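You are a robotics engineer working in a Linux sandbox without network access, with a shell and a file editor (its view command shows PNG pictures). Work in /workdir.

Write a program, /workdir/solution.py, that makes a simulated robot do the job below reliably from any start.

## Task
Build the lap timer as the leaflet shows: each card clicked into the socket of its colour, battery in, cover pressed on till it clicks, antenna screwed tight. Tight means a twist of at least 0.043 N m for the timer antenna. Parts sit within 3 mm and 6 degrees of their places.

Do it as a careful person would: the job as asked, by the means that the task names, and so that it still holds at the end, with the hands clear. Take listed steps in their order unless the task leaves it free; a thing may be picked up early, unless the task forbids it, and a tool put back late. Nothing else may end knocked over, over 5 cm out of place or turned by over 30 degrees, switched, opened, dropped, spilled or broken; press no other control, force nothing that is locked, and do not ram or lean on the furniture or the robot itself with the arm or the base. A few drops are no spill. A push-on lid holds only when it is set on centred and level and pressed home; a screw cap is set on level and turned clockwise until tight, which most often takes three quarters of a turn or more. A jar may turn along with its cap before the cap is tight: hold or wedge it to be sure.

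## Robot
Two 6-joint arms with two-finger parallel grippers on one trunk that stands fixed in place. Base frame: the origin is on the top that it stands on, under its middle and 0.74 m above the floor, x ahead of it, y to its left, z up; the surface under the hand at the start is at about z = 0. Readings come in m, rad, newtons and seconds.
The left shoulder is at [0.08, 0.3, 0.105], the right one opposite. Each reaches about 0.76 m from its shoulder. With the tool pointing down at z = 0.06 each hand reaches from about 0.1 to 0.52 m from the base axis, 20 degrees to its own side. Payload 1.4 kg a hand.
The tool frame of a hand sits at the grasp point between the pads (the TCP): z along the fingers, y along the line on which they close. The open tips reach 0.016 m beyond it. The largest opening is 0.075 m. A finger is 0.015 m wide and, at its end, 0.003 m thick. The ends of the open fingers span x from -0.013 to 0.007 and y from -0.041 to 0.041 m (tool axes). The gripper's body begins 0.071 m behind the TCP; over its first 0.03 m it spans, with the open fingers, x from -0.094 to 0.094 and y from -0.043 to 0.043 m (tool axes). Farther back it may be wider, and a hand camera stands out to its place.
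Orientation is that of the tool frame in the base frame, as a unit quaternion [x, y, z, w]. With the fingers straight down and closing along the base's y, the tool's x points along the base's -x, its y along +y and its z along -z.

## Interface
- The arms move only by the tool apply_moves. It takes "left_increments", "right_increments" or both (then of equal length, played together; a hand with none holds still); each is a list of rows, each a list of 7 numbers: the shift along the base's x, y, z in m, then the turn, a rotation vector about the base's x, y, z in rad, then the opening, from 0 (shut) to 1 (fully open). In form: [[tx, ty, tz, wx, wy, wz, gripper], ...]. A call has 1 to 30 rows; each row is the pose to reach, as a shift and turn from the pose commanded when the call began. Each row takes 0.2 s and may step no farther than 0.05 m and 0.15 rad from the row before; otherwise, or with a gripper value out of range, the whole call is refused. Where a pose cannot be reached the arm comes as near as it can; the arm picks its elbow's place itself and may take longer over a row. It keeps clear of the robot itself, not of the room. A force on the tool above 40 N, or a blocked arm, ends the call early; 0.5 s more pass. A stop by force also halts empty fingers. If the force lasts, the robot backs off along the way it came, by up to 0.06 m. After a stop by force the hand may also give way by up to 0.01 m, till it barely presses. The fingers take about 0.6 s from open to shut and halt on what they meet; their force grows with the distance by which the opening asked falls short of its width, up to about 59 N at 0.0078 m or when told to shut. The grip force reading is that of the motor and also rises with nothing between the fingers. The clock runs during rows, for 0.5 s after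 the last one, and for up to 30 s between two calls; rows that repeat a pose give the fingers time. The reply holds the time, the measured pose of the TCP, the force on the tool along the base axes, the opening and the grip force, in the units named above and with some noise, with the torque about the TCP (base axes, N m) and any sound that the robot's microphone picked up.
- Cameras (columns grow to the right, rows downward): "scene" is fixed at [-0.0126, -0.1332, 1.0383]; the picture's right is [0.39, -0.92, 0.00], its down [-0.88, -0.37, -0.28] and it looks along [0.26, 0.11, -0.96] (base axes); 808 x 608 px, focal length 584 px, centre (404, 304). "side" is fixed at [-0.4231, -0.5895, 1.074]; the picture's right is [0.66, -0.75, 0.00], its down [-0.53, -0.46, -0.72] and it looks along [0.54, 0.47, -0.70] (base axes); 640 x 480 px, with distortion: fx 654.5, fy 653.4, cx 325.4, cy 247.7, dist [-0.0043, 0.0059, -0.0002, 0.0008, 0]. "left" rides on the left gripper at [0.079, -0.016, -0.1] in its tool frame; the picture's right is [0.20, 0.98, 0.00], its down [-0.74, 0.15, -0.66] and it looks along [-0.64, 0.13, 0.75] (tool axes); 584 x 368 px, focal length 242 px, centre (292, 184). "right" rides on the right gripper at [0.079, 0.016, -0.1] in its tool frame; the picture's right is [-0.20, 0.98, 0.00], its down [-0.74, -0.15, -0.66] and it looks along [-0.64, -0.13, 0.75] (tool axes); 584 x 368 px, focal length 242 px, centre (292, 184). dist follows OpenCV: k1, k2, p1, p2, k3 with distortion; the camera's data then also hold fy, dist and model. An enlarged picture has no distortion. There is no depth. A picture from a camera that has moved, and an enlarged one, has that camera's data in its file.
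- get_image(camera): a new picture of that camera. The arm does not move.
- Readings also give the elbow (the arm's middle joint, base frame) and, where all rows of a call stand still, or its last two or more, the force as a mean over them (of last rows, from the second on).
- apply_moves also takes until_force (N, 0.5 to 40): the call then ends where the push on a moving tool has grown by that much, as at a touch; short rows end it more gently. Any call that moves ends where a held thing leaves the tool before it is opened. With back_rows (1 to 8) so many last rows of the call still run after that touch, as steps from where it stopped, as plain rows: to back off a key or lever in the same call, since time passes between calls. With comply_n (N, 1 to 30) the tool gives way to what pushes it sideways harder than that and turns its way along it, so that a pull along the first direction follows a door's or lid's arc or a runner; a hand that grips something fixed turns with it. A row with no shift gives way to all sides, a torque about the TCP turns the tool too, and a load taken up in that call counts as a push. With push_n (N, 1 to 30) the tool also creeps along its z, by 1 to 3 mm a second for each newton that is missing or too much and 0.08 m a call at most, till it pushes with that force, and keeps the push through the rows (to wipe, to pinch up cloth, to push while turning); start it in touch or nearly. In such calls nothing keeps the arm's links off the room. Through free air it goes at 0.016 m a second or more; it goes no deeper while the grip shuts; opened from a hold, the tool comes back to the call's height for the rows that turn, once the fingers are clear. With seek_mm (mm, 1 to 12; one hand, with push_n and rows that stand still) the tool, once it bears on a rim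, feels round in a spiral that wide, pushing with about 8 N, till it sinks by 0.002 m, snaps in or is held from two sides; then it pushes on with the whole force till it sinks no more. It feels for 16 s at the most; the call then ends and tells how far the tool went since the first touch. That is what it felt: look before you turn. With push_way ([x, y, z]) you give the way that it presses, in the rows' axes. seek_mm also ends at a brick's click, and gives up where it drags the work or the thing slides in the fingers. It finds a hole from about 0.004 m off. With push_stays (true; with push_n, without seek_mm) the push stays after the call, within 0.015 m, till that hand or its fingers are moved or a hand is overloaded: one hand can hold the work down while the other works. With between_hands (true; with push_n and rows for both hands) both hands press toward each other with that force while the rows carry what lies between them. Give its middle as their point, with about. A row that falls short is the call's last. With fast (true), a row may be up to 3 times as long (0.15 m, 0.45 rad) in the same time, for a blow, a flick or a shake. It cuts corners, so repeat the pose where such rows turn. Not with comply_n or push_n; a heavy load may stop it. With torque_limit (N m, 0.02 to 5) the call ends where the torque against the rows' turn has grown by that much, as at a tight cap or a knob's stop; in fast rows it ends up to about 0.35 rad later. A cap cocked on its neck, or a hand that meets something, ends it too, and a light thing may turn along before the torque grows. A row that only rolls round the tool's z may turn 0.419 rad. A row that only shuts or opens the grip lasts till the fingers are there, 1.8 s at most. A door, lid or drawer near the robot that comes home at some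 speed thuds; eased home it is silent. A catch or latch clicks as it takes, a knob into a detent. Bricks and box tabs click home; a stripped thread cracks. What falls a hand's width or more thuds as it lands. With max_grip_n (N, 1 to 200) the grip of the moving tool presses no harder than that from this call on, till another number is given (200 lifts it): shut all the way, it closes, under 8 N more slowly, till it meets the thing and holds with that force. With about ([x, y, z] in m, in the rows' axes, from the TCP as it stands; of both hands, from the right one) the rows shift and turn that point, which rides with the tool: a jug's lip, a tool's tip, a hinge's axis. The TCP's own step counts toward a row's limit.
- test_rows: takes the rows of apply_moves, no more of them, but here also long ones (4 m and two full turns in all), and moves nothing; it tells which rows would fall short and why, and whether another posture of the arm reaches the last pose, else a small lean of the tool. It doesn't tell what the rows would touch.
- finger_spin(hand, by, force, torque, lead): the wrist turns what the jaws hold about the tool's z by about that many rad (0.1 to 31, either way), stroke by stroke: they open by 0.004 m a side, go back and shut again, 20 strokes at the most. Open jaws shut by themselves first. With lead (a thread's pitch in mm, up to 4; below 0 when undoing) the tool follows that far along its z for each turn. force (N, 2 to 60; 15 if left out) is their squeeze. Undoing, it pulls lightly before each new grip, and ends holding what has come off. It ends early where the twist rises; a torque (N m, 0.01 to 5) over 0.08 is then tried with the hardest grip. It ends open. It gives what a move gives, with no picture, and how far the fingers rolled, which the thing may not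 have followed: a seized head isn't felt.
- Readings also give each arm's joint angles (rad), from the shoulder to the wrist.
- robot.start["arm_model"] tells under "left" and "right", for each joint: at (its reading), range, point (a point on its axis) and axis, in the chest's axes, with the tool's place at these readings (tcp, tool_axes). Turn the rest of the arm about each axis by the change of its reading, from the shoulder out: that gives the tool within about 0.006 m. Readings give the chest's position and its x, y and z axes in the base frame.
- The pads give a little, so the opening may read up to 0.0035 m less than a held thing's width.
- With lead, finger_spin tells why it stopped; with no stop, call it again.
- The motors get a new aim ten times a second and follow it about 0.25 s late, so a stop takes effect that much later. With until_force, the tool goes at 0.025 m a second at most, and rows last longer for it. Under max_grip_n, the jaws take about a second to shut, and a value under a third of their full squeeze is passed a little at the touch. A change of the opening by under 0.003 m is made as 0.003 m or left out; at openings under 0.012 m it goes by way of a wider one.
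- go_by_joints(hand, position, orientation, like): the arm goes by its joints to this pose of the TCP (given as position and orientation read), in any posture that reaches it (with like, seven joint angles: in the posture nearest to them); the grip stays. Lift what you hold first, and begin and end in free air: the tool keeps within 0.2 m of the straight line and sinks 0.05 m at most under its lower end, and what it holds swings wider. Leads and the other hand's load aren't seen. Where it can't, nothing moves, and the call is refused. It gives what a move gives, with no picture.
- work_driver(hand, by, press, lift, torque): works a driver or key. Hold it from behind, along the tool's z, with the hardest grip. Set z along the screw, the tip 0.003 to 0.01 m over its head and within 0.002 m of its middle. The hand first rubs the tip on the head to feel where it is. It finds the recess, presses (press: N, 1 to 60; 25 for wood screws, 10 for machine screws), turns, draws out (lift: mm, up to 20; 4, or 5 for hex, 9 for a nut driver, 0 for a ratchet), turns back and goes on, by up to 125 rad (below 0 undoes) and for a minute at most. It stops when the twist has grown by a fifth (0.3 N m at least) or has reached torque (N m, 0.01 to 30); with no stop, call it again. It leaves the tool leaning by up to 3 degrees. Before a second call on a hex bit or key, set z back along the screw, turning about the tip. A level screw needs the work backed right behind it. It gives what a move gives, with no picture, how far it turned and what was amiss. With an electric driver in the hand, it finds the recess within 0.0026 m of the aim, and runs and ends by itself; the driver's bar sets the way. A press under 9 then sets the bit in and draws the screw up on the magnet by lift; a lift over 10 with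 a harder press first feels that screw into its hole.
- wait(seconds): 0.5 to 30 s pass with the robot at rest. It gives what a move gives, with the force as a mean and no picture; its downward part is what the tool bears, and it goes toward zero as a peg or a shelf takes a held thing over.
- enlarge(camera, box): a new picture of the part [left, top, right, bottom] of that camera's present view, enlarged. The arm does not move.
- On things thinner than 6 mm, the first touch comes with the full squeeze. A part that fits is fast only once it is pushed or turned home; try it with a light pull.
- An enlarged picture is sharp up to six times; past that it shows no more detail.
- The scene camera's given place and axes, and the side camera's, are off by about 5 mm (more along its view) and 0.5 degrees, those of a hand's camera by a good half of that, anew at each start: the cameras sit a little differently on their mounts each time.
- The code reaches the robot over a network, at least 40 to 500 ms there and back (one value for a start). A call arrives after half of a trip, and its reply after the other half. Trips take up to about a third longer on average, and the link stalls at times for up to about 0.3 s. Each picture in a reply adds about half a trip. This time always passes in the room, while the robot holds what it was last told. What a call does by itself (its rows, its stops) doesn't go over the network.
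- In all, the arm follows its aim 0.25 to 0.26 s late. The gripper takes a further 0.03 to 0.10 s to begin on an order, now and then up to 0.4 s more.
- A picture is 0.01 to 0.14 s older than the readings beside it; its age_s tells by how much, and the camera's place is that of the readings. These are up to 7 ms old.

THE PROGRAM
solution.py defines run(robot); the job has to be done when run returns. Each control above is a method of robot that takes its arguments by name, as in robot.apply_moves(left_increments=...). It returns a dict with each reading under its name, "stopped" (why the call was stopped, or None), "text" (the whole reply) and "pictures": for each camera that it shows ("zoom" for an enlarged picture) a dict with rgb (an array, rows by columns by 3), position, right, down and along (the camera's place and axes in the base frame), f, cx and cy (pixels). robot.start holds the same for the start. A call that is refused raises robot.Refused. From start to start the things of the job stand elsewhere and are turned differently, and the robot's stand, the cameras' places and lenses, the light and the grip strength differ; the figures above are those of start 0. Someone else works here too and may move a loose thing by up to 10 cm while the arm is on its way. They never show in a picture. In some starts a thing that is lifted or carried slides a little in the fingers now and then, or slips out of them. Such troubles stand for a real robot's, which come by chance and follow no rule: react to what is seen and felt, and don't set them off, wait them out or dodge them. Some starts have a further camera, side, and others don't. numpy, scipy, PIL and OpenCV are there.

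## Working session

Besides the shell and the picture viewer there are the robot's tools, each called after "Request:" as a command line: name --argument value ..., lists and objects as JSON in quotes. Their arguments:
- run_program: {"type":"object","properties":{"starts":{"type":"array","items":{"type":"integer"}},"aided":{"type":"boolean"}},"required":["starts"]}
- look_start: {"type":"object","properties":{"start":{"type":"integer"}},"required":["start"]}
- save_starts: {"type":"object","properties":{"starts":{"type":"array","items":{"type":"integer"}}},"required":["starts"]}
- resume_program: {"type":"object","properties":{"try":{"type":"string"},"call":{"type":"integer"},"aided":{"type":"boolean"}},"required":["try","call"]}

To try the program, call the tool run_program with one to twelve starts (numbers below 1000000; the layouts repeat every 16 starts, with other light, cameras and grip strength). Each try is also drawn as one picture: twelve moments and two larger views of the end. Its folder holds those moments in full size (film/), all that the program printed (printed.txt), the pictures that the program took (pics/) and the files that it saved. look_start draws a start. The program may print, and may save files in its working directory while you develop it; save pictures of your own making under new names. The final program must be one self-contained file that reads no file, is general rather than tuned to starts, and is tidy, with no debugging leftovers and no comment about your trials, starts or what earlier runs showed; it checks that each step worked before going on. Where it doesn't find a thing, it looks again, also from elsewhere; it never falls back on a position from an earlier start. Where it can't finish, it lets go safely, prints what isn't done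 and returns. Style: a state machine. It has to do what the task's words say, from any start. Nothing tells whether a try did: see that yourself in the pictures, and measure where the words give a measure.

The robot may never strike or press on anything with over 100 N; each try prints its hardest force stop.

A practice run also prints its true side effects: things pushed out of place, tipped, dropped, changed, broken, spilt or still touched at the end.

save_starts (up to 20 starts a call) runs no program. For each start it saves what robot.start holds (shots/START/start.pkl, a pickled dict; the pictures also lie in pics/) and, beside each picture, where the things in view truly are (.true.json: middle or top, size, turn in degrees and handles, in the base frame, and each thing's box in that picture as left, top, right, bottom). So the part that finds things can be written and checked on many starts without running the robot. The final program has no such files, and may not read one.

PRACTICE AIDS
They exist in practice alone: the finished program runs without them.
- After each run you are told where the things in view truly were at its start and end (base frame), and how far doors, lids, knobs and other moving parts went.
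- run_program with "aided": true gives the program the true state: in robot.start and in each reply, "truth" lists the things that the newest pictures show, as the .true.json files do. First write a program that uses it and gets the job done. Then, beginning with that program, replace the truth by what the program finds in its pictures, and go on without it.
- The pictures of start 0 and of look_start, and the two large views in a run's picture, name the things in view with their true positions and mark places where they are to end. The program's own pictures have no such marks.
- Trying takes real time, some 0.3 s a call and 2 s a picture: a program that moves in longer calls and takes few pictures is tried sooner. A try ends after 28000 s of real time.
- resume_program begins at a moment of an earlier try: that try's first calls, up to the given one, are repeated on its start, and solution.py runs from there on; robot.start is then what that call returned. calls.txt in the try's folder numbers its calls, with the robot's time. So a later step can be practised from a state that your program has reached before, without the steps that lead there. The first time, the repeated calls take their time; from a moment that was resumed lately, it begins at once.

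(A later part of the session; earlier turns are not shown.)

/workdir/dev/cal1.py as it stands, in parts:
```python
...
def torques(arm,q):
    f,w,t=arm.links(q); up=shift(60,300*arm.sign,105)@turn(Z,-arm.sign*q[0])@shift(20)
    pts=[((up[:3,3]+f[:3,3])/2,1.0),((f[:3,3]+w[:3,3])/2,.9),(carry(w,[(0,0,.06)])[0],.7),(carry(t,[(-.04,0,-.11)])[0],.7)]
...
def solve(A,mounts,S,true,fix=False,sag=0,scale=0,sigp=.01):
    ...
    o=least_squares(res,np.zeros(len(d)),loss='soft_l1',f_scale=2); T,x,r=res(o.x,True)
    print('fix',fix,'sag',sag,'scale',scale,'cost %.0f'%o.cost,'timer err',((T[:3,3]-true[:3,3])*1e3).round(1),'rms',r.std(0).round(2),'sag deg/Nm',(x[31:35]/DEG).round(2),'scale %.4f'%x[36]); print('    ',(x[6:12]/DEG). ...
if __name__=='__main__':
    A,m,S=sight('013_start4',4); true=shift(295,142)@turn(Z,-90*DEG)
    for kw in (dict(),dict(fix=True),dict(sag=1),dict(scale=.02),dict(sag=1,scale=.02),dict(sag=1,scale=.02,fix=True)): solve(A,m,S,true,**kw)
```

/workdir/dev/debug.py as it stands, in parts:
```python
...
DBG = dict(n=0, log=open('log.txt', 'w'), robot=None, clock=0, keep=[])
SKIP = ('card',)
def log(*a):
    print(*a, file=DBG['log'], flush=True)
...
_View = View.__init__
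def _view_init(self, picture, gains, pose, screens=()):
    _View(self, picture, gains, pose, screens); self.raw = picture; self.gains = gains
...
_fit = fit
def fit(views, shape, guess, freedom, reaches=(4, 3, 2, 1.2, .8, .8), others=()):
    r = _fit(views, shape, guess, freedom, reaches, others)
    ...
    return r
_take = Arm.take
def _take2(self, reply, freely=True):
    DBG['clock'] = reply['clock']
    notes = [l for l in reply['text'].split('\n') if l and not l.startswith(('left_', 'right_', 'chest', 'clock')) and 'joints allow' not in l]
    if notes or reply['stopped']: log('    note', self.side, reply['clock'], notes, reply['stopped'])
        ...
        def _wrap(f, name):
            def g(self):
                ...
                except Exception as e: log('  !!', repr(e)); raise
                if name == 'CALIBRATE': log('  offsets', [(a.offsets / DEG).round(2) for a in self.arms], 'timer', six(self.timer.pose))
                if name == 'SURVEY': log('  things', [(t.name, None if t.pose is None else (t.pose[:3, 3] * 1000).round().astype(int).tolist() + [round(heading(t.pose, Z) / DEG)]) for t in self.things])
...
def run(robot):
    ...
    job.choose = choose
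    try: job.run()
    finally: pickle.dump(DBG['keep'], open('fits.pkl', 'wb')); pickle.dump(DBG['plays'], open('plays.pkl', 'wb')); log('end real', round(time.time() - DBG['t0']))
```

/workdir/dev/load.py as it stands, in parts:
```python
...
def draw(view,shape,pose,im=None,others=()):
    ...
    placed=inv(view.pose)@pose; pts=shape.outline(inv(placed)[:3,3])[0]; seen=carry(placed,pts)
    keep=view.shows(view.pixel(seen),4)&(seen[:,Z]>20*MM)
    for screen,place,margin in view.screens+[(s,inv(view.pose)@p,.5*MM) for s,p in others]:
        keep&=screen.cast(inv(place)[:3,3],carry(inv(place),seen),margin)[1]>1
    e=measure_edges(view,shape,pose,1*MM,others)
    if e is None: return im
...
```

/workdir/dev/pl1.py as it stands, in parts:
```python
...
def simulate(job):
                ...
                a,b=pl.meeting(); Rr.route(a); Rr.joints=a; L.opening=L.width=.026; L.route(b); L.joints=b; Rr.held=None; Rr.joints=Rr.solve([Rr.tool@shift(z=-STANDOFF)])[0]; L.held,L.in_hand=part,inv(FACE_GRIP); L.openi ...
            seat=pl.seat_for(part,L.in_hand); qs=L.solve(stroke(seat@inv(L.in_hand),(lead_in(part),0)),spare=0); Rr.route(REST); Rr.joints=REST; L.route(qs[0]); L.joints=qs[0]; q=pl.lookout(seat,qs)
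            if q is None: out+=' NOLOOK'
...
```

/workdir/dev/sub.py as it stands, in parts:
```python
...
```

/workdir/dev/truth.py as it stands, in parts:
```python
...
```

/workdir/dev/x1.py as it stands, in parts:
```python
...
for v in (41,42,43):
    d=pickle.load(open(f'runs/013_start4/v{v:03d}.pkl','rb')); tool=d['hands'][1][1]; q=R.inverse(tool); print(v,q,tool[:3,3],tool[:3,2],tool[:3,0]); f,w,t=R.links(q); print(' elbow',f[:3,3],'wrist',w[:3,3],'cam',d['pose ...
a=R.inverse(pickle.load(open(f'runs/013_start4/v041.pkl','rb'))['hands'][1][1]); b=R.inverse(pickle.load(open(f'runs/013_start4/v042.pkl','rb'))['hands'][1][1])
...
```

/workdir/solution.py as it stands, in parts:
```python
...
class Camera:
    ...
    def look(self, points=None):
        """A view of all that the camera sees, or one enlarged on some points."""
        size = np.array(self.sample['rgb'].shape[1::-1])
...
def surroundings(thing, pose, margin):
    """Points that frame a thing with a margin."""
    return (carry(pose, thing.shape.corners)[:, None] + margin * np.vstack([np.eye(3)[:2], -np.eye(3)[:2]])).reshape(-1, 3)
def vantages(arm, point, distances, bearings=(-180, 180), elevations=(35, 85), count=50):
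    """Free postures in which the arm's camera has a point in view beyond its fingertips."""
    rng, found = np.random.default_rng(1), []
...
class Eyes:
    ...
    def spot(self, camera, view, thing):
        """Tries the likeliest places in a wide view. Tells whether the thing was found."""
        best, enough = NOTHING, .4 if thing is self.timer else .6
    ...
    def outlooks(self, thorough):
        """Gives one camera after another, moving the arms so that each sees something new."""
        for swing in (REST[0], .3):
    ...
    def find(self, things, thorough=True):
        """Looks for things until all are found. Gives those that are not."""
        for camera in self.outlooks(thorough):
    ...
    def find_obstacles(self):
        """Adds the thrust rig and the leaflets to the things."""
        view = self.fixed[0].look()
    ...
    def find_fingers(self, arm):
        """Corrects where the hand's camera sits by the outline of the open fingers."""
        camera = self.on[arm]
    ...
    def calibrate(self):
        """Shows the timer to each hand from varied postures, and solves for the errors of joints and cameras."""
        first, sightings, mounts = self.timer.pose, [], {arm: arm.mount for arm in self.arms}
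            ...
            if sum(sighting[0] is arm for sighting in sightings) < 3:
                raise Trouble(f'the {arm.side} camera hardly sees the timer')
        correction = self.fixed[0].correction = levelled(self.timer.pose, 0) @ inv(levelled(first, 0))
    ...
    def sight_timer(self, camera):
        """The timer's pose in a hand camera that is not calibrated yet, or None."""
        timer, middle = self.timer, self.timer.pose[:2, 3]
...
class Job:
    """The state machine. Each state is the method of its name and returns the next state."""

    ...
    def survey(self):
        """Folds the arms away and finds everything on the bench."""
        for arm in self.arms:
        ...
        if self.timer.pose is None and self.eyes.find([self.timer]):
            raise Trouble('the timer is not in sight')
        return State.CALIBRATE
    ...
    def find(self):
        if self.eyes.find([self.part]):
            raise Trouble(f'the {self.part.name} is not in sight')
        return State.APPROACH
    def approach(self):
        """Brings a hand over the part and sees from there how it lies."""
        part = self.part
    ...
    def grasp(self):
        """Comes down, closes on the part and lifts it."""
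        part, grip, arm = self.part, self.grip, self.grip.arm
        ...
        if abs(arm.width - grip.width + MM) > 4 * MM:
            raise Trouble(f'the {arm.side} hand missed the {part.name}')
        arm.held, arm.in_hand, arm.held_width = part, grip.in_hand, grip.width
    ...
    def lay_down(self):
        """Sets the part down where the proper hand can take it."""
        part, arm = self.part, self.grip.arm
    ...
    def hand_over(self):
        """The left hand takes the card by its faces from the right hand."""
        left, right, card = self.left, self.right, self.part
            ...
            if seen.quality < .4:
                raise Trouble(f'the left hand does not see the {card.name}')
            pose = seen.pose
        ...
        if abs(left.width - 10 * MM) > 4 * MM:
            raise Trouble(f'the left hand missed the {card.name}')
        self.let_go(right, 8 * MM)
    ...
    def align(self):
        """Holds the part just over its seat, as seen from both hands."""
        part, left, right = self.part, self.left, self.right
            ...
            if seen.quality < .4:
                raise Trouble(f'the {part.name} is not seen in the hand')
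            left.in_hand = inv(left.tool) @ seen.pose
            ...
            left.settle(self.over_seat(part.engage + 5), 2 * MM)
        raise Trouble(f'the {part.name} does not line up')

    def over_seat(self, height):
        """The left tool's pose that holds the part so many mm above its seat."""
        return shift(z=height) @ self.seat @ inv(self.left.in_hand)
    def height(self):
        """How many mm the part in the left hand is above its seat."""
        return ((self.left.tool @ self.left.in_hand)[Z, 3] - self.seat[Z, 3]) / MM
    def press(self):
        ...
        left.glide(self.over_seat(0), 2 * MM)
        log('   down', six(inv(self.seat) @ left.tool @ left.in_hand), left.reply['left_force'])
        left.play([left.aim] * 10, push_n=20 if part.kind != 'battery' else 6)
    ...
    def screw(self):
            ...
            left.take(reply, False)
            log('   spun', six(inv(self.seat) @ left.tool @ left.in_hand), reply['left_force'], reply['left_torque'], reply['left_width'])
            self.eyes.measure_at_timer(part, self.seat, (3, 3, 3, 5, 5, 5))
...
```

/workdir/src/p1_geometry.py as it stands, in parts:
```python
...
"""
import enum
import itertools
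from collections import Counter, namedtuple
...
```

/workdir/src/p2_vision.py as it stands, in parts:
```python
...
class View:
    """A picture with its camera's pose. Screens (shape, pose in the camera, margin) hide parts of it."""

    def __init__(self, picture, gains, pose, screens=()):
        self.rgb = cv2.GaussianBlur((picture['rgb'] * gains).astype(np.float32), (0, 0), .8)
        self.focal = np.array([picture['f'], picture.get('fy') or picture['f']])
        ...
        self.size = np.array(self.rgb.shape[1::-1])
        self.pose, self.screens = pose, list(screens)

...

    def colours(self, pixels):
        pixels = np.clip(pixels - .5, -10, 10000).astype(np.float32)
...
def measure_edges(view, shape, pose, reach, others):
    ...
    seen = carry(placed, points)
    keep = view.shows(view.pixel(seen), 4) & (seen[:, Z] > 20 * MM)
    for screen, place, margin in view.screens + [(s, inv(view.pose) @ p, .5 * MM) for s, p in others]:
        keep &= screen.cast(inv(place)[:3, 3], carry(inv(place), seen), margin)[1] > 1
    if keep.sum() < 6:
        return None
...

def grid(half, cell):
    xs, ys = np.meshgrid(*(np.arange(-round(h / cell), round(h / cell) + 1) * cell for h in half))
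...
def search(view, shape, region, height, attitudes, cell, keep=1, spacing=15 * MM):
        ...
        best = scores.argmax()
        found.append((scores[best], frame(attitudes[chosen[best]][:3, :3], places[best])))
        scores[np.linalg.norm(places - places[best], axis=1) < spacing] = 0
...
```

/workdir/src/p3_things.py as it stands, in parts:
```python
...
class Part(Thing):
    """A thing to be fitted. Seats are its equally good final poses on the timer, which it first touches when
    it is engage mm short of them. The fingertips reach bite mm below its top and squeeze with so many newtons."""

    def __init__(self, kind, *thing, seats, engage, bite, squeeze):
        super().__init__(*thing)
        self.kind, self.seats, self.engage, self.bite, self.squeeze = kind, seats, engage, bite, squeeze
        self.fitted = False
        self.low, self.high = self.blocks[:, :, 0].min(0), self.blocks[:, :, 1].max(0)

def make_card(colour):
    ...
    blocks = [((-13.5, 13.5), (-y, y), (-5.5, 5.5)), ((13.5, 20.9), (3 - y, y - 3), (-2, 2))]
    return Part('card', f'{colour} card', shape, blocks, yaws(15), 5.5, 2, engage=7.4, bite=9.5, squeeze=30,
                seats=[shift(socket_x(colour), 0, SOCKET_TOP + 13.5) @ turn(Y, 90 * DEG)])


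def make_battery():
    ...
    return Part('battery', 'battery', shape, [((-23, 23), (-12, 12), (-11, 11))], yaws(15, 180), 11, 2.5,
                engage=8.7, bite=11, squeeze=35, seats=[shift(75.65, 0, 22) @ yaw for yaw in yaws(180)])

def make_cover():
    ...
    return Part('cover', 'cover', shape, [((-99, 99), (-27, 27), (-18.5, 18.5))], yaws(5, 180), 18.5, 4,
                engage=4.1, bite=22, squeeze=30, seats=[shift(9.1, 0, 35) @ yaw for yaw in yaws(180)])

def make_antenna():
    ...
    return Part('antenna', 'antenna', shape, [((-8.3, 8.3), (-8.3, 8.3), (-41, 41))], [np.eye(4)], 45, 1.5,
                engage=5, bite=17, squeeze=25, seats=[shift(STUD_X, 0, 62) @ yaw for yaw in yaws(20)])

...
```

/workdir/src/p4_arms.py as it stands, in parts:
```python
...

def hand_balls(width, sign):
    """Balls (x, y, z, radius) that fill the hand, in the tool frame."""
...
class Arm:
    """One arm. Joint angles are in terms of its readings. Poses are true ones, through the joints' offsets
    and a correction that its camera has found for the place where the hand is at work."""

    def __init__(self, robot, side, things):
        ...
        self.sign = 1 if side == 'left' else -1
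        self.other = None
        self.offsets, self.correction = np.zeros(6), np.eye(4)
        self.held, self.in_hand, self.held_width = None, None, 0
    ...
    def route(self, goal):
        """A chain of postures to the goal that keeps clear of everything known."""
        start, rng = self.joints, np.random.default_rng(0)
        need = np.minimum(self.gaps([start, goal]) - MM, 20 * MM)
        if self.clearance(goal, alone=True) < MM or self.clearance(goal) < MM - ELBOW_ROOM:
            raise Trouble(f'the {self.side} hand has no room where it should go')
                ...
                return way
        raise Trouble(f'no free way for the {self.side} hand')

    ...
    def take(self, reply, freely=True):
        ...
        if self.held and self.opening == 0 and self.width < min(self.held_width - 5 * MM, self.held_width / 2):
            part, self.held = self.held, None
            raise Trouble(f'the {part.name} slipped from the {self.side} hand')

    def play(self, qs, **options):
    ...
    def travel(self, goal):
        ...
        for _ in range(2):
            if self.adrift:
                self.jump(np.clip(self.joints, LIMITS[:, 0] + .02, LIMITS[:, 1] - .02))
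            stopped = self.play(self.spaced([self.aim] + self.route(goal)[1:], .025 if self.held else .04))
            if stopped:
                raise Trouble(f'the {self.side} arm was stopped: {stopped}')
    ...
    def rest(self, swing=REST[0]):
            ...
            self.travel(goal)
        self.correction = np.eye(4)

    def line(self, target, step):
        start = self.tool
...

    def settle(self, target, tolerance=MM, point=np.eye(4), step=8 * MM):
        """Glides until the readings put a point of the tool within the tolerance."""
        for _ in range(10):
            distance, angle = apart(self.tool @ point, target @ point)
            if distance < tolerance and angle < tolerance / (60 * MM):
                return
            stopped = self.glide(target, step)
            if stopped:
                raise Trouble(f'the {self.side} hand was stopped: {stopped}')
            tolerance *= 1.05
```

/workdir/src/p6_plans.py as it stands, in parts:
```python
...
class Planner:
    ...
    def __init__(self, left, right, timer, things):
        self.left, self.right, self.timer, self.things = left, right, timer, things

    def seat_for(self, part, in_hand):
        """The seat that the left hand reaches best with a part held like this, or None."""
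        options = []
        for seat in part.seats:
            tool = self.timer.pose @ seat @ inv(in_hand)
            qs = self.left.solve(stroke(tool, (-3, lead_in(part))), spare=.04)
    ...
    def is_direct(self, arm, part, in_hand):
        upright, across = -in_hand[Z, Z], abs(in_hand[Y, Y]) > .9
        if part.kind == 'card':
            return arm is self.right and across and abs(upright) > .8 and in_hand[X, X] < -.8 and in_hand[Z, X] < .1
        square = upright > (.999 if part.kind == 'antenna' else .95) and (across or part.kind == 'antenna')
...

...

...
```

```bash
cd /workdir; L=runs/016_start4/log.txt; wc $L; sed -n '/offsets/,$p' $L | head -60 | cut -c1-200; du -sh runs/016_start4; df -h /workdir | tail -1
```

```text
  15219  228415 1242641 runs/016_start4/log.txt
  offsets [array([ 0.4 , -0.  ,  0.2 , -3.44, -0.6 , -1.08]), array([-1.97,  0.74,  0.18, -0.83, -1.72, -1.81])] timer [307.  137.3   0.1  -0.1   0.1 -90.7]
CHOOSE  t=97 real=137
APPROACH battery t=97 real=137
    grip plan left score 10.0 direct True open 0.038 tilt 0 [0.177 0.061 0.027]
      fit#56 [33] battery q 0.78 n 118 moved [ 0.6 -0.1 -3.2 -0.2  0.   7.2] at [175.4  60.4   7.8]
      fit#57 [33] battery q 0.76 n 115 moved [ 0.2 -0.   0.3 -0.9  0.1  0.2] at [175.4  60.5   8. ]
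    grip plan left score 10.0 direct True open 0.038 tilt 0 [0.177 0.061 0.027]
GRASP battery t=110 real=148
    grip left 0 -> 0.0232 30.0
      fit#58 [34] battery q 0.96 n 86 moved [ 1.5 -0.5  1.4  0.2 -0.3 -0. ] at [176.8  63.3  52.5]
ALIGN battery t=120 real=160
      fit#59 [35] timer q 0.85 n 180 moved [ 0.2  0.2  0.1 -0.  -0.1 -0.1] at [307.2 137.1   0.2]
      fit#60 [36] timer q 0.16 n 48 moved [ 0.3 -0.  -1.4 -0.   0.  -0. ] at [307.  137.   -1.3]
      fit#61 [35, 36] battery q 0.47 n 82 moved [-0.6 -0.5 -0.9 -0.1  0.6 -0.4] at [306.5  62.1  36. ]
PRESS battery t=130 real=178
   down [ 0.3 -0.1  5.9  0.2 -0.2  0.1] [0.9, -2.8, 7.0]
   pushed [ 0.4 -0.1  5.9  0.2 -0.2  0.1] [0.7, -3.4, 6.9]
    grip left 0.032 -> 0.0323 0.1
CHECK battery t=150 real=202
      fit#62 [37] timer q 0.78 n 218 moved [-0.6  0.4  0.2 -0.1 -0.3  0.1] at [307.4 137.9   0.2]
      fit#63 [38] timer q 0.68 n 259 moved [ 0.2 -3.3 -1.7 -0.3  0.  -0.3] at [303.8 137.1  -1.6]
      fit#64 [37, 38] battery q 0.78 n 203 moved [  1.9   0.4   4.5   0.  -13.    0.3] at [305.7  63.6  26.6]
   check 0.7807692307692308 [  1.9   0.4   4.5   0.  -13.    0.3]
CHOOSE battery t=150 real=204
APPROACH cover t=150 real=204
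    grip plan right score 6.0 direct False open 0.068 tilt 0 [ 0.423 -0.191  0.032]
      fit#65 [39] cover q 0.31 n 199 moved [ 0.5 -0.5 -5.6 -0.  -0.1  1.9] at [ 433.3 -198.7   12.9]
      fit#66 [39] cover q 0.34 n 216 moved [ 0.2  0.3 -0.6  0.7 -0.6 -0.1] at [ 433.  -198.9   12.2]
FIND cover t=160 real=215
      fit#67 [41] cover q 0.91 n 696 moved [ -7.1   1.  -13.5   0.3  -0.5   1.4] at [ 429.  -193.6    5. ]
      fit#68 [41] cover q 0.90 n 691 moved [ 0.5 -0.1  0.8  0.3 -0.1 -0. ] at [ 428.5 -193.5    5.8]
APPROACH cover t=164 real=222
    grip plan right score 6.0 direct False open 0.068 tilt 0 [ 0.423 -0.191  0.032]
      fit#69 [42] cover q 0.32 n 206 moved [ 0.8 -0.2 -5.4 -0.  -0.1  1.9] at [ 433.  -198.9   13.1]
      fit#70 [42] cover q 0.35 n 224 moved [ 0.2  0.3 -0.7  0.8 -0.7 -0.1] at [ 432.7 -199.2   12.4]
FIND cover t=170 real=228
      fit#71 [44] cover q 0.91 n 696 moved [ -7.1   1.  -13.6   0.3  -0.5   1.4] at [ 429.  -193.6    4.9]
      fit#72 [44] cover q 0.90 n 689 moved [ 0.5 -0.1  0.8  0.3 -0.1 -0. ] at [ 428.6 -193.5    5.7]
APPROACH cover t=174 real=235
    grip plan right score 6.0 direct False open 0.068 tilt 0 [ 0.423 -0.191  0.032]
      fit#73 [45] cover q 0.29 n 186 moved [ 0.7 -0.8 -5.5 -0.  -0.2  1.9] at [ 433.2 -198.3   13. ]
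      fit#74 [45] cover q 0.32 n 204 moved [ 0.2  0.3 -0.7  1.  -0.7 -0.1] at [ 432.9 -198.6   12.2]
FIND cover t=179 real=241
      fit#75 [47] cover q 0.91 n 696 moved [ -7.1   1.  -13.6   0.3  -0.5   1.4] at [ 429.  -193.6    4.9]
      fit#76 [47] cover q 0.90 n 692 moved [ 0.5 -0.1  0.8  0.3 -0.1 -0. ] at [ 428.6 -193.5    5.8]
APPROACH cover t=184 real=248
    grip plan right score 6.0 direct False open 0.068 tilt 0 [ 0.423 -0.191  0.032]
      fit#77 [48] cover q 0.29 n 183 moved [ 0.6 -0.6 -5.3 -0.1 -0.2  1.9] at [ 433.2 -198.5   13.2]
      fit#78 [48] cover q 0.32 n 205 moved [ 0.2  0.1 -0.7 -0.4 -0.6 -0.1] at [ 433.  -198.6   12.5]
FIND cover t=189 real=254
      fit#79 [50] cover q 0.90 n 695 moved [ -7.1   1.  -13.5   0.3  -0.5   1.4] at [ 429.  -193.6    5. ]
      fit#80 [50] cover q 0.90 n 691 moved [ 0.5 -0.1  0.8  0.3 -0.1 -0. ] at [ 428.5 -193.5    5.8]
APPROACH cover t=193 real=261
    grip plan right score 6.0 direct False open 0.068 tilt 0 [ 0.423 -0.191  0.032]
      fit#81 [51] cover q 0.31 n 200 moved [ 0.5 -0.5 -5.4 -0.  -0.2  1.9] at [ 433.3 -198.7   13.1]
      fit#82 [51] cover q 0.35 n 226 moved [ 0.2  0.1 -0.5 -0.2 -0.6 -0.1] at [ 433.1 -198.7   12.6]
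FIND cover t=198 real=267
      fit#83 [53] cover q 0.91 n 696 moved [ -7.1   1.  -13.5   0.3  -0.5   1.4] at [ 428.9 -193.6    5. ]
      fit#84 [53] cover q 0.90 n 691 moved [ 0.4 -0.1  0.8  0.3 -0.1 -0. ] at [ 428.5 -193.5    5.8]
APPROACH cover t=203 real=275
6.1G	runs/016_start4
/dev/vda        252G  8.1G   74G  10% /
```

```bash
cd /workdir; ls -l --time-style=full-iso runs/010_*/calls.txt runs/011_*/calls.txt | awk '{print $7,$9}'; ls -ld --time-style=full-iso runs/010_*/solution.py runs/011_*/solution.py| awk '{print $7,$9}'; tail -qn1 runs/010_*/calls.txt runs/011_*/calls.txt
cd runs/016_start4; python3 - <<'E'
import glob,os,re
for f in glob.glob('v*.*'):
    if int(re.findall(r'\d+',f)[0])>45: os.remove(f)
E
rm -rf pics; ls | wc -l; cd ../..
cat > dev/show.py <<'E'
# usage: show.py run fit#... : draws fits on their views
exec(open('/workdir/dev/load.py').read())
SH={t.name:t.shape for t in [make_timer(),make_holder(),make_battery(),make_cover(),make_antenna()]+[make_card(c) for c in CARD_COLOURS]}
def loadview(run,vid,pose=None):
    d=pickle.load(open(f'{run}/v{vid:03d}.pkl','rb')); pic=dict(d['pic'],rgb=cv2.imread(f'{run}/v{vid:03d}.png')[...,::-1])
    scr=[]
    if d['screens']:
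        for p,m in d['screens']:
            w=min(d['hands'],key=lambda h:apart(inv(d['pose'])@h[1],p)[0])[0]; scr.append((hand_shape(w),p,m))
    return View(pic,d['gains'],d['pose'] if pose is None else pose,scr)
def loadfit(run,k):
    f=pickle.load(open(f'{run}/fits.pkl','rb'))[k]
    return f,[loadview(run,v,p) for v,p,_ in f['views']]
if __name__=='__main__':
    run=glob.glob('/workdir/runs/*'+sys.argv[1])[-1]; ims=[]
    for k in sys.argv[2:]:
        if k[0]=='v': ims.append(cv2.imread(f'{run}/v{int(k[1:]):03d}.png')); continue
        f,views=loadfit(run,int(k))
        for v in views: ims.append(draw(v,SH[f['name']],f['result'][0],others=[(SH[n],p) for n,p in f['others']]))
    mont(ims,'/workdir/pics/a.png',min(len(ims),2) if len(ims)<5 else 3,584 if len(ims)<5 else 480)
E
python3 dev/show.py 016_start4 v35 v36 v37 v38 v39 v34
```

```text
00:00:00.000000000 runs/010_start13/calls.txt
00:00:00.000000000 runs/010_start2/calls.txt
00:00:00.000000000 runs/010_start20/calls.txt
00:00:00.000000000 runs/010_start7/calls.txt
00:00:00.000000000 runs/011_start13/calls.txt
00:00:00.000000000 runs/011_start7/calls.txt
11:48:46.346905698 runs/010_start13/solution.py
11:48:46.984101622 runs/010_start2/solution.py
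11:48:46.200383587 runs/010_start20/solution.py
11:48:46.066026248 runs/010_start7/solution.py
11:54:58.884761502 runs/011_start13/solution.py
11:54:59.032346231 runs/011_start7/solution.py
52 51.2 s go_by_joints
52 52.3 s go_by_joints
52 58.8 s go_by_joints
52 50.7 s go_by_joints
76 126.3 s apply_moves
76 125.5 s apply_moves
96
```

View /workdir/pics/a.png

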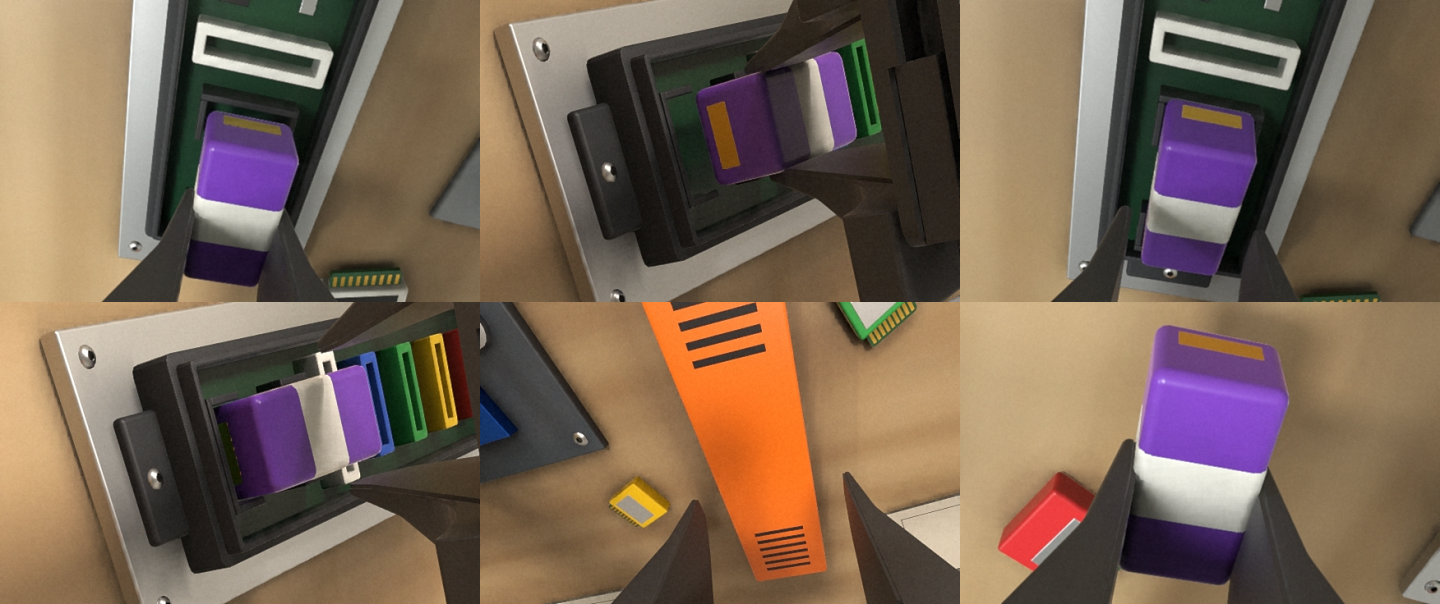

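```bash
cd /workdir; cat > dev/x3.py <<'E'
import sys; sys.argv=['x']; __name__='x'
exec(open('/workdir/dev/show.py').read())
run='/workdir/runs/016_start4'; T=twist(np.array([307,137.3,.1,-.1,.1,-90.7])*np.repeat([MM,DEG],3))
six=lambda p:(untwist(p)/np.repeat([MM,DEG],3)).round(1)
B=make_battery(); seat=T@B.seats[0]; ims=[]
for vid,g in ((35,shift(z=14)@seat),(36,shift(z=14)@seat),(38,seat@shift(2,0,5)@turn(Y,13*DEG))):
    v=loadview(run,vid)
    for reaches in ((4,3,2,1.2,.8,.8),(6,5,4,3,2,1.2,.8,.8)):
        f=fit([v],SH['timer'],T,(3,3,3,.5,.5,.5),reaches,[(B.shape,g)]); print(vid,f[1:],six(inv(T)@f.pose))
    v.pose=T@inv(f.pose)@v.pose
    b=fit([v],B.shape,g,(4,4,4,6,6,6),(6,5,4,3,2,1.2,.8,.8),[(SH['timer'],T)]); print('   batt',b[1:],six(inv(seat)@b.pose))
    ims.append(draw(v,B.shape,b.pose,draw(v,SH['timer'],T,others=[(B.shape,b.pose)])))
v=loadview(run,39); C=make_cover(); g=shift(433,-198.7,12.9)@turn(Z,177*DEG)
f=fit([v],C.shape,g,(10,10,4,.5,.5,10)); ims.append(draw(v,C.shape,f.pose)); print(f[1:],v.rgb[150,300],v.rgb[100,280],v.rgb[100,450],likeness(v.rgb[150,300],'orange'),np.degrees(np.arctan2(*tints(v.rgb[150,300])[::-1])))
mont(ims,'/workdir/pics/a.png',2,700)
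E
python3 dev/x3.py
```

```text
35 (np.float64(0.8356164383561644), 183) [ 0.2  0.2  0.1 -0.  -0.1 -0.1]
35 (np.float64(0.8310502283105022), 182) [ 0.2  0.2  0.1 -0.  -0.1 -0.1]
   batt (np.float64(0.7912087912087912), 72) [-1.7 -0.1 15.5 -0.2  0.4 -0. ]
36 (np.float64(0.16151202749140894), 47) [ 0.2  0.  -1.5 -0.1  0.  -0.1]
36 (np.float64(0.4637223974763407), 147) [-0.1 -3.6 -1.6 -0.2  0.1 -0.3]
   batt (np.float64(0.7572815533980582), 78) [-3.4 -0.2 13.8  0.1  0.5 -0.7]
38 (np.float64(0.6730769230769231), 245) [ 0.2 -3.2 -1.8 -0.3  0.  -0.3]
38 (np.float64(0.6730769230769231), 245) [ 0.2 -3.2 -1.8 -0.3  0.  -0.3]
   batt (np.float64(0.7767857142857143), 87) [ 0.3 -0.4  5.8 -1.  13.2  0.3]
(np.float64(0.3090062111801242), 199) [208.235   97.2931  31.131 ] [229.2493 116.6058  40.7614] [158.882  129.4887  95.699 ] 1.0 53.013176
```

View /workdir/pics/a.png

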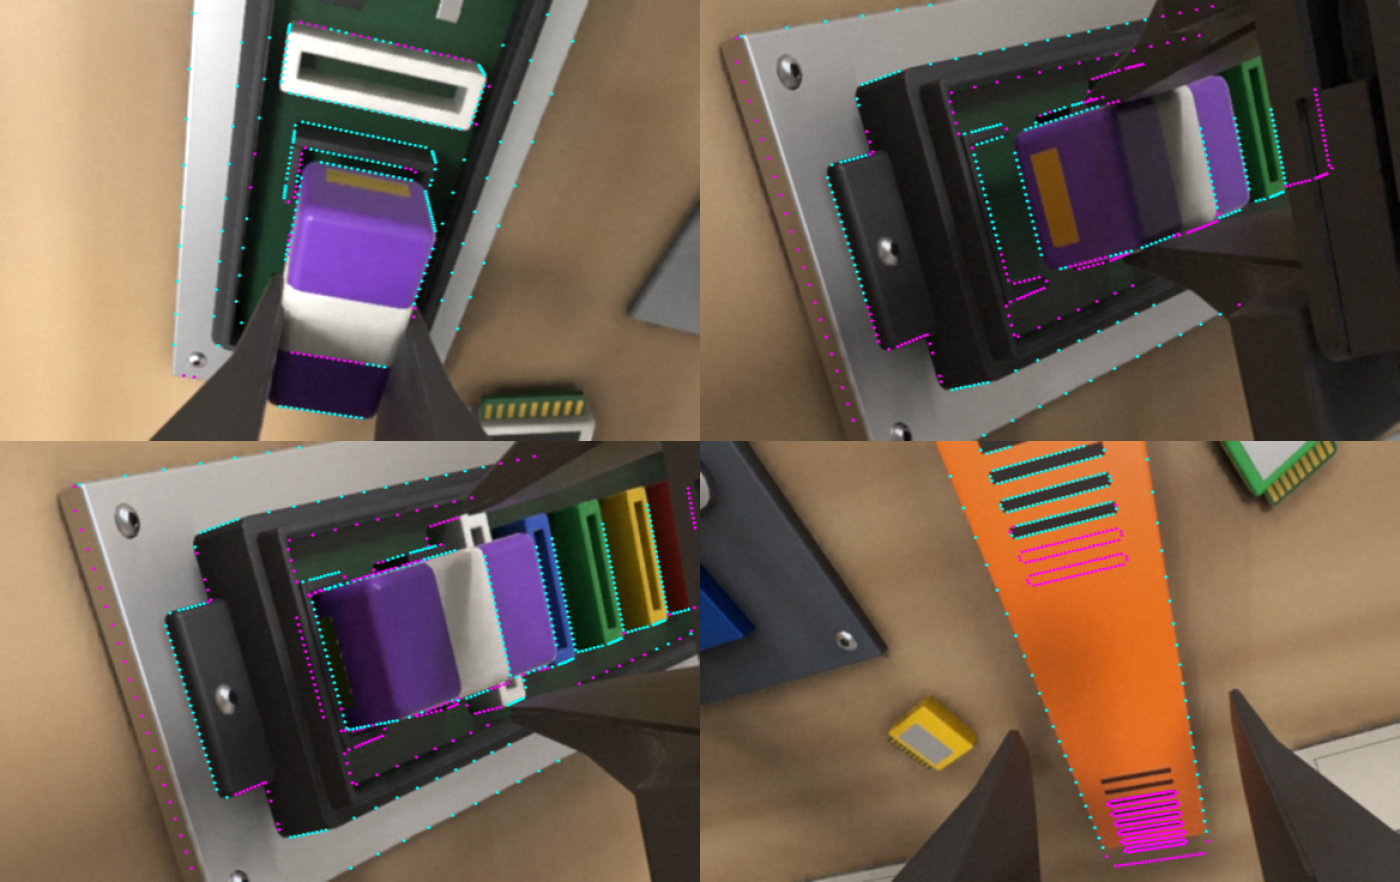

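```bash
cd /workdir; cat > dev/cal2.py <<'E'
__name__='x'
exec(open('/workdir/dev/cal1.py').read())
A,mounts,S=sight('013_start4',4); true=shift(295,142)@turn(Z,-90*DEG)
F=pickle.load(open('runs/013_start4/fits.pkl','rb')); C=[]
for k,p in ((54,(150,-2,-23)),(66,(442,-291,-69)),(81,(364,-118,27)),(93,(114,-147,-133))):
    f=F[k]; v,pose,_=f['views'][0]; pic=pickle.load(open(f'runs/013_start4/v{v:03d}.pkl','rb'))['pic']
    C.append((A['right'].inverse(camera_pose(pic)@inv(A['right'].mount)),inv(pose)@f['result'][0],np.array([p[0],p[1],5.5])*MM))
for base,tilt,sag in ((1e-5,1e-5,0),(.006,1e-5,0),(.006,.005,0),(.006,1e-5,1),(.01,.005,1)):
    d=np.r_[.01,.01,.0007,.001,.001,.02,np.tile(np.r_[np.repeat([.03,.0006,.005],(6,3,3)),base,base,base/3,tilt,tilt,1e-6],2),np.array([0,.01,.01,.05,.05,0])*sag+1e-9]
    def cam(x,side,q):
        e=x[6:24] if side=='left' else x[24:42]; a=A[side]
        return twist(e[12:])@a.forward(q+e[:6]+x[42:48]*torques(a,q))@twist(e[6:12])@mounts[side]
    def res(s):
        x=s*d; T=true@twist(x[:6])
        return np.concatenate([s]+[untwist(inv(T)@cam(x,side,q)@seen)/(np.repeat([.8*MM,.25*DEG],3)*np.linalg.norm(seen[:3,3])/.22) for side,q,seen in S])
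    o=least_squares(res,np.zeros(len(d)),loss='soft_l1',f_scale=2); x=o.x*d; T=true@twist(x[:6])
    print(base,tilt,sag,'cost %.0f'%o.cost,'timer',(x[:6]/np.repeat([MM,DEG],3)).round(1),'bases',(x[18:21]*1e3).round(),(x[36:39]*1e3).round())
    print('    ',[(((true@inv(T)@cam(x,'right',q)@seen)[:3,3]-p)*1e3).round().tolist() for q,seen,p in C])
E
OMP_NUM_THREADS=1 timeout 250 python3 dev/cal2.py
```

```text
Traceback (most recent call last):
  File "/workdir/dev/cal2.py", line 16, in <module>
    o=least_squares(res,np.zeros(len(d)),loss='soft_l1',f_scale=2); x=o.x*d; T=true@twist(x[:6])
  File "/workdir/dev/cal2.py", line 15, in res
    return np.concatenate([s]+[untwist(inv(T)@cam(x,side,q)@seen)/(np.repeat([.8*MM,.25*DEG],3)*np.linalg.norm(seen[:3,3])/.22) for side,q,seen in S])
                                              ~~~^^^^^^^^^^
  File "/workdir/dev/cal2.py", line 12, in cam
    return twist(e[12:])@a.forward(q+e[:6]+x[42:48]*torques(a,q))@twist(e[6:12])@mounts[side]
                                                    ~~~~~~~^^^^^
  File "<string>", line 15, in torques
ValueError: too many values to unpack (expected 3)
```

```bash
cd /workdir; sed -i 's/f,w,t=arm.links(q)/_,f,w,t=arm.links(q)/' dev/cal1.py; OMP_NUM_THREADS=1 timeout 280 python3 dev/cal2.py
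```

```text
1e-05 1e-05 0 cost 46 timer [ 4.9 12.5  0.1 -0.2 -0.  -0.9] bases [-0.  0. -0.] [ 0. -0.  0.]
     [[-6.0, 3.0, -2.0], [-7.0, 1.0, -5.0], [-5.0, -4.0, -5.0], [-0.0, 4.0, -2.0]]
0.006 1e-05 0 cost 45 timer [ 2.   9.2  0.1 -0.2 -0.  -0.3] bases [-5.  1. -2.] [2. 0. 1.]
     [[-5.0, 3.0, -2.0], [-7.0, 1.0, -5.0], [-5.0, -4.0, -5.0], [-0.0, 4.0, -2.0]]
0.006 0.005 0 cost 34 timer [ 2.3  7.4  0.3 -0.  -0.  -0.4] bases [-5.  2. -2.] [ 2. -2. -0.]
     [[-5.0, 2.0, -2.0], [-3.0, 2.0, -2.0], [-3.0, -4.0, -4.0], [1.0, 3.0, -2.0]]
0.006 1e-05 1 cost 40 timer [ 1.9  9.4  0.2 -0.2 -0.  -0.3] bases [-5.  1. -1.] [ 2. -0. -0.]
     [[-5.0, 4.0, -1.0], [-5.0, 0.0, -6.0], [-4.0, -4.0, -6.0], [1.0, 5.0, -1.0]]
0.01 0.005 1 cost 29 timer [ 0.8  5.4  0.2 -0.  -0.  -0.2] bases [-8.  3. -4.] [ 2. -2. -1.]
     [[-4.0, 3.0, -2.0], [-2.0, 2.0, -3.0], [-2.0, -3.0, -4.0], [2.0, 4.0, -2.0]]
```

```bash
cd /workdir; python3 - <<'E'
exec(open('dev/sub.py').read())
s=open('src/p2_vision.py').read()
a=s.index('def fit(views'); b=s.index('def grid(')
s=s[:a]+'''def converge(views, shape, guess, pose, freedom, reach, others):
    """Moves a shape from a pose until its outline matches the views, looking less far in each round."""
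    for far in np.r_[np.geomspace(reach, .8, 7), .8]:
        found = [measure_edges(view, shape, pose, far * MM, others) for view in views]
        if not any(found):
            return Fit(guess, 0., 0)
        slope, off, clear, scale = (np.concatenate(a) for a in zip(*filter(None, found)))
        drift, step = untwist(inv(guess) @ pose), np.zeros(6)
        for width in np.geomspace(max(.7 * far, .2), .2, 6):
            noise = np.maximum(.7, width * MM * scale)
            weight = clear / (1 + ((off - slope @ step) / noise) ** 2) ** 2 / (2 * noise) ** 2
            step = np.linalg.solve(slope.T @ (slope * weight[:, None]) + np.diag(freedom ** -2),
                                   slope.T @ (weight * off) - drift / freedom ** 2)
        pose = pose @ twist(step)
    good = (clear > .15) & (np.abs(off - slope @ step) < np.maximum(1.2, .35 * MM * scale))
    return Fit(pose, good.mean(), int(good.sum()))


def fit(views, shape, guess, doubt, reach=6, others=(), enough=.85):
    """The pose in which a shape matches the views. The doubt about the guess is along and about its own
    axes (mm, degrees), and others may hide the shape. A poor match is tried again from around the guess."""
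    freedom = np.array(doubt) * np.repeat([MM, DEG], 3)
    best = converge(views, shape, guess, guess, freedom, reach, others)
    for factor, axis in itertools.product((1, -1, 2, -2), np.nonzero(np.array(doubt) >= 3)[0]):
        if best.quality > enough:
            break
        trial = converge(views, shape, guess, guess @ twist(factor * freedom * np.eye(6)[axis]), freedom, reach, others)
        if trial.quality > best.quality + .06 and trial.support > best.support:
            best = trial
    return best


'''+s[b:]
open('src/p2_vision.py','w').write(s)
sub('src/p2_vision.py',
('''    """A picture with its camera's pose. Screens (shape, pose in the camera, margin) hide parts of it."""

    def __init__(self, picture, gains, pose, screens=()):
''','''    """A picture with its camera's pose. Screens (shape, pose, margin) and balls, both in the camera's frame,
    hide parts of it."""

    def __init__(self, picture, gains, pose, screens=(), balls=np.zeros((0, 4))):
'''),
("self.pose, self.screens = pose, list(screens)","self.pose, self.screens, self.balls = pose, list(screens), balls"),
('''    def colours(self, pixels):''','''    def uncovered(self, seen, others=()):
        """Which points, given in the camera's frame, are in the picture with nothing before them."""
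        distance = np.linalg.norm(seen, axis=1, keepdims=True)
        along = seen / distance @ self.balls[:, :3].T
        behind = (along > 0) & (along < distance) & (np.sum(self.balls[:, :3] ** 2, 1) - along ** 2 < self.balls[:, 3] ** 2)
        free = self.shows(self.pixel(seen), 4) & (seen[:, Z] > 20 * MM) & ~behind.any(1)
        for screen, place, margin in self.screens + [(shape, inv(self.pose) @ pose, .5 * MM) for shape, pose in others]:
            free &= screen.cast(inv(place)[:3, 3], carry(inv(place), seen), margin)[1] > 1
        return free

    def colours(self, pixels):'''),
('''    keep = view.shows(view.pixel(seen), 4) & (seen[:, Z] > 20 * MM)
    for screen, place, margin in view.screens + [(s, inv(view.pose) @ p, .5 * MM) for s, p in others]:
        keep &= screen.cast(inv(place)[:3, 3], carry(inv(place), seen), margin)[1] > 1
''','''    keep = view.uncovered(seen, others)
'''),
("frame(attitudes[chosen[best]][:3, :3], places[best])","frame(origin=places[best]) @ attitudes[chosen[best]]"))
sub('src/p4_arms.py',
('''    """One arm. Joint angles are in terms of its readings. Poses are true ones, through the joints' offsets
    and a correction that its camera has found for the place where the hand is at work."""''',
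'''    """One arm. Joint angles are in terms of its readings. Poses are true ones, through the joints' offsets and
    a correction: that of its stand, or one that its camera has found for the place where the hand is at work."""'''),
("self.offsets, self.correction = np.zeros(6), np.eye(4)","self.offsets, self.stand, self.correction = np.zeros(6), np.eye(4), np.eye(4)"),
("        self.correction = np.eye(4)\n\n    def line","        self.correction = self.stand\n\n    def line"),
("        self.other = None\n","        self.other, self.rng = None, np.random.default_rng(0)\n"),
("start, rng = self.joints, np.random.default_rng(0)","start, rng = self.joints, self.rng"),
("        need = np.minimum(self.gaps([start, goal]) - MM, 20 * MM)\n","        at_ends = self.gaps([start, goal]) - MM\n        need = np.minimum(at_ends, np.r_[np.full(len(at_ends) - 3, 20), 45, 10, 20] * MM)\n"),
('''            if self.adrift:
                self.jump(np.clip(self.joints, LIMITS[:, 0] + .02, LIMITS[:, 1] - .02))
''','''            if self.adrift:
                with contextlib.suppress(self.robot.Refused):
                    self.jump(np.clip(self.joints, LIMITS[:, 0] + .02, LIMITS[:, 1] - .02))
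'''),
('''        """Glides until the readings put a point of the tool within the tolerance."""
        for _ in range(10):
            distance, angle = apart(self.tool @ point, target @ point)
            if distance < tolerance and angle < tolerance / (60 * MM):
                return
''','''        """Glides until the readings put a point of the tool within the tolerance."""
        for _ in range(10):
            distance, angle = apart(self.tool @ point, target @ point)
            if distance < tolerance and angle < tolerance / (60 * MM):
                return
'''),
('''            tolerance *= 1.05
''','''            tolerance *= 1.05
        if apart(self.tool, target)[0] > 4 * MM:
            raise Trouble(f'the {self.side} hand is blocked')
'''),
("def settle(self, target, tolerance=MM, point=np.eye(4), step=8 * MM):","def settle(self, target, tolerance=MM, point=np.eye(4)):"),
("stopped = self.glide(target, step)\n","stopped = self.glide(target)\n"),
("part, self.held = self.held, None\n","part, self.held = self.held, None\n            part.pose = None\n"))
sub('src/p1_geometry.py',("import enum\n","import contextlib\nimport enum\n"))
sub('src/p3_things.py',
('''    it is engage mm short of them. The fingertips reach bite mm below its top and squeeze with so many newtons."""

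    def __init__(self, kind, *thing, seats, engage, bite, squeeze):
        super().__init__(*thing)
        self.kind, self.seats, self.engage, self.bite, self.squeeze = kind, seats, engage, bite, squeeze
''','''    it is engage mm short of them. The fingertips reach bite mm below its top; squeeze and push are in newtons.
    Tumbled are the attitudes that it may have after a fall."""

    def __init__(self, kind, *thing, seats, engage, bite, squeeze, push, tumbled=()):
        super().__init__(*thing)
        self.kind, self.seats, self.engage, self.bite = kind, seats, engage, bite
        self.squeeze, self.push, self.tumbled = squeeze, push, list(tumbled)
'''),
('''    return Part('card', f'{colour} card', shape, blocks, yaws(15), 5.5, 2, engage=7.4, bite=9.5, squeeze=30,
                seats=[shift(socket_x(colour), 0, SOCKET_TOP + 13.5) @ turn(Y, 90 * DEG)])
''','''    raised = [turn(axis, angle * DEG) for axis, angles in ((X, (30, 60, 90, -30, -60)), (Y, (30, 60, 90, -30, -60, -90))) for angle in angles]
    return Part('card', f'{colour} card', shape, blocks, yaws(15), 5.5, 2, engage=7.4, bite=9.5, squeeze=30, push=20,
                seats=[shift(socket_x(colour), 0, SOCKET_TOP + 13.5) @ turn(Y, 90 * DEG)],
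                tumbled=[shift(z=8) @ yaw @ lean for yaw in yaws(20) for lean in raised])
'''),
("bite=11, squeeze=35,","bite=11, squeeze=35, push=12,"),("bite=22, squeeze=30,","bite=22, squeeze=30, push=22,"),("bite=17, squeeze=25,","bite=17, squeeze=25, push=3,"))
E
cat > src/p5_eyes.py <<'E'
# -------------------------------------------------------------------------------------------- eyes

BENCH_AREA = ((-.06, -.48), (.58, .56))
NOTHING = Fit(None, 0., 0)


def better(*fits):
    return max(fits, key=lambda one: one.quality)


class Camera:
    """A fixed camera, or the one that rides on an arm."""

    def __init__(self, robot, name, arms, arm=None):
        self.robot, self.name, self.arms, self.arm = robot, name, arms, arm
        self.sample = robot.start['pictures'][name]
        self.gains = white_balance([self.sample])
        self.correction, self.anchored = np.eye(4), False
        self.stated_mount = arm and arm.mount

    @property
    def pose(self):
        return self.arm.tool @ self.arm.mount if self.arm else self.correction @ camera_pose(self.sample)

    def look(self, points=None):
        """A view of all that the camera sees, or one enlarged on some points."""
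        size = np.array(self.sample['rgb'].shape[1::-1])
        middle, half = size / 2, size / 2
        if points is not None:
            seen = carry(inv(self.pose), points)
            pixels = self.sample['f'] * seen[:, :2] / np.maximum(seen[:, 2:], 10 * MM) + (self.sample['cx'], self.sample['cy'])
            low, high = np.clip([pixels.min(0), pixels.max(0)], 0, size)
            half = size / 2 * max(((high - low) / size).max(), 1 / 6)
            middle = np.clip((low + high) / 2, half, size - half)
        corners = [int(round(k)) for k in (*(middle - half), *(middle + half))]
        picture = self.robot.enlarge(camera=self.name, box=corners)['pictures']['zoom']
        if self.arm:
            self.arm.joints = self.arm.inverse(camera_pose(picture) @ inv(self.stated_mount))
        into = inv(self.pose)
        screens = [(hand_shape(arm.width), into @ arm.tool, MM if arm is self.arm else 3 * MM) for arm in self.arms]
        balls = np.hstack([balls for arm in self.arms if arm is not self.arm for balls in arm.balls(arm.joints)[1:]])[0]
        return View(picture, self.gains, self.pose, screens, np.c_[carry(into, balls[:, :3]), .8 * balls[:, 3]])


def surroundings(thing, pose, margin):
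    """Points that frame a thing with a margin."""
    return (carry(pose, thing.shape.corners)[:, None] + margin * np.vstack([np.eye(3)[:2], -np.eye(3)[:2]])).reshape(-1, 3)


def vantages(arm, point, distances, bearings=(-180, 180), elevations=(35, 85), count=50):
    """Free postures in which the arm's camera has a point in view beyond its fingertips."""
    rng, found = arm.rng, []
    for _ in range(6000):
        ray = turn(Z, rng.uniform(*bearings) * DEG) @ turn(Y, -(90 + rng.uniform(*elevations)) * DEG)
        camera = frame(origin=point) @ ray @ turn(Z, rng.uniform(-np.pi, np.pi)) @ frame(origin=(0, 0, -rng.uniform(*distances)))
        tool = camera @ turn(X, -rng.uniform(18, 26) * DEG) @ inv(arm.mount)
        qs = arm.solve([tool], spare=.15) if tool[Z, Z] < -.3 and tool[Z, 3] > 70 * MM else None
        if qs is not None and arm.clearance(qs) > 22 * MM:
            found.append(qs[0])
            if len(found) == count:
                break
    return found


class Eyes:
    """Finds and measures things, and calibrates the cameras and arms on the timer's base."""

    def __init__(self, robot, arms, timer, things):
        self.arms, self.timer, self.things = arms, timer, things
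        self.fixed = [Camera(robot, name, arms) for name in ('scene', 'side') if name in robot.start['pictures']]
        self.on = {arm: Camera(robot, arm.side, arms, arm) for arm in arms}
        self.overview = None

    # Finding

    def examine(self, camera, thing, guess, slack, fallen=False):
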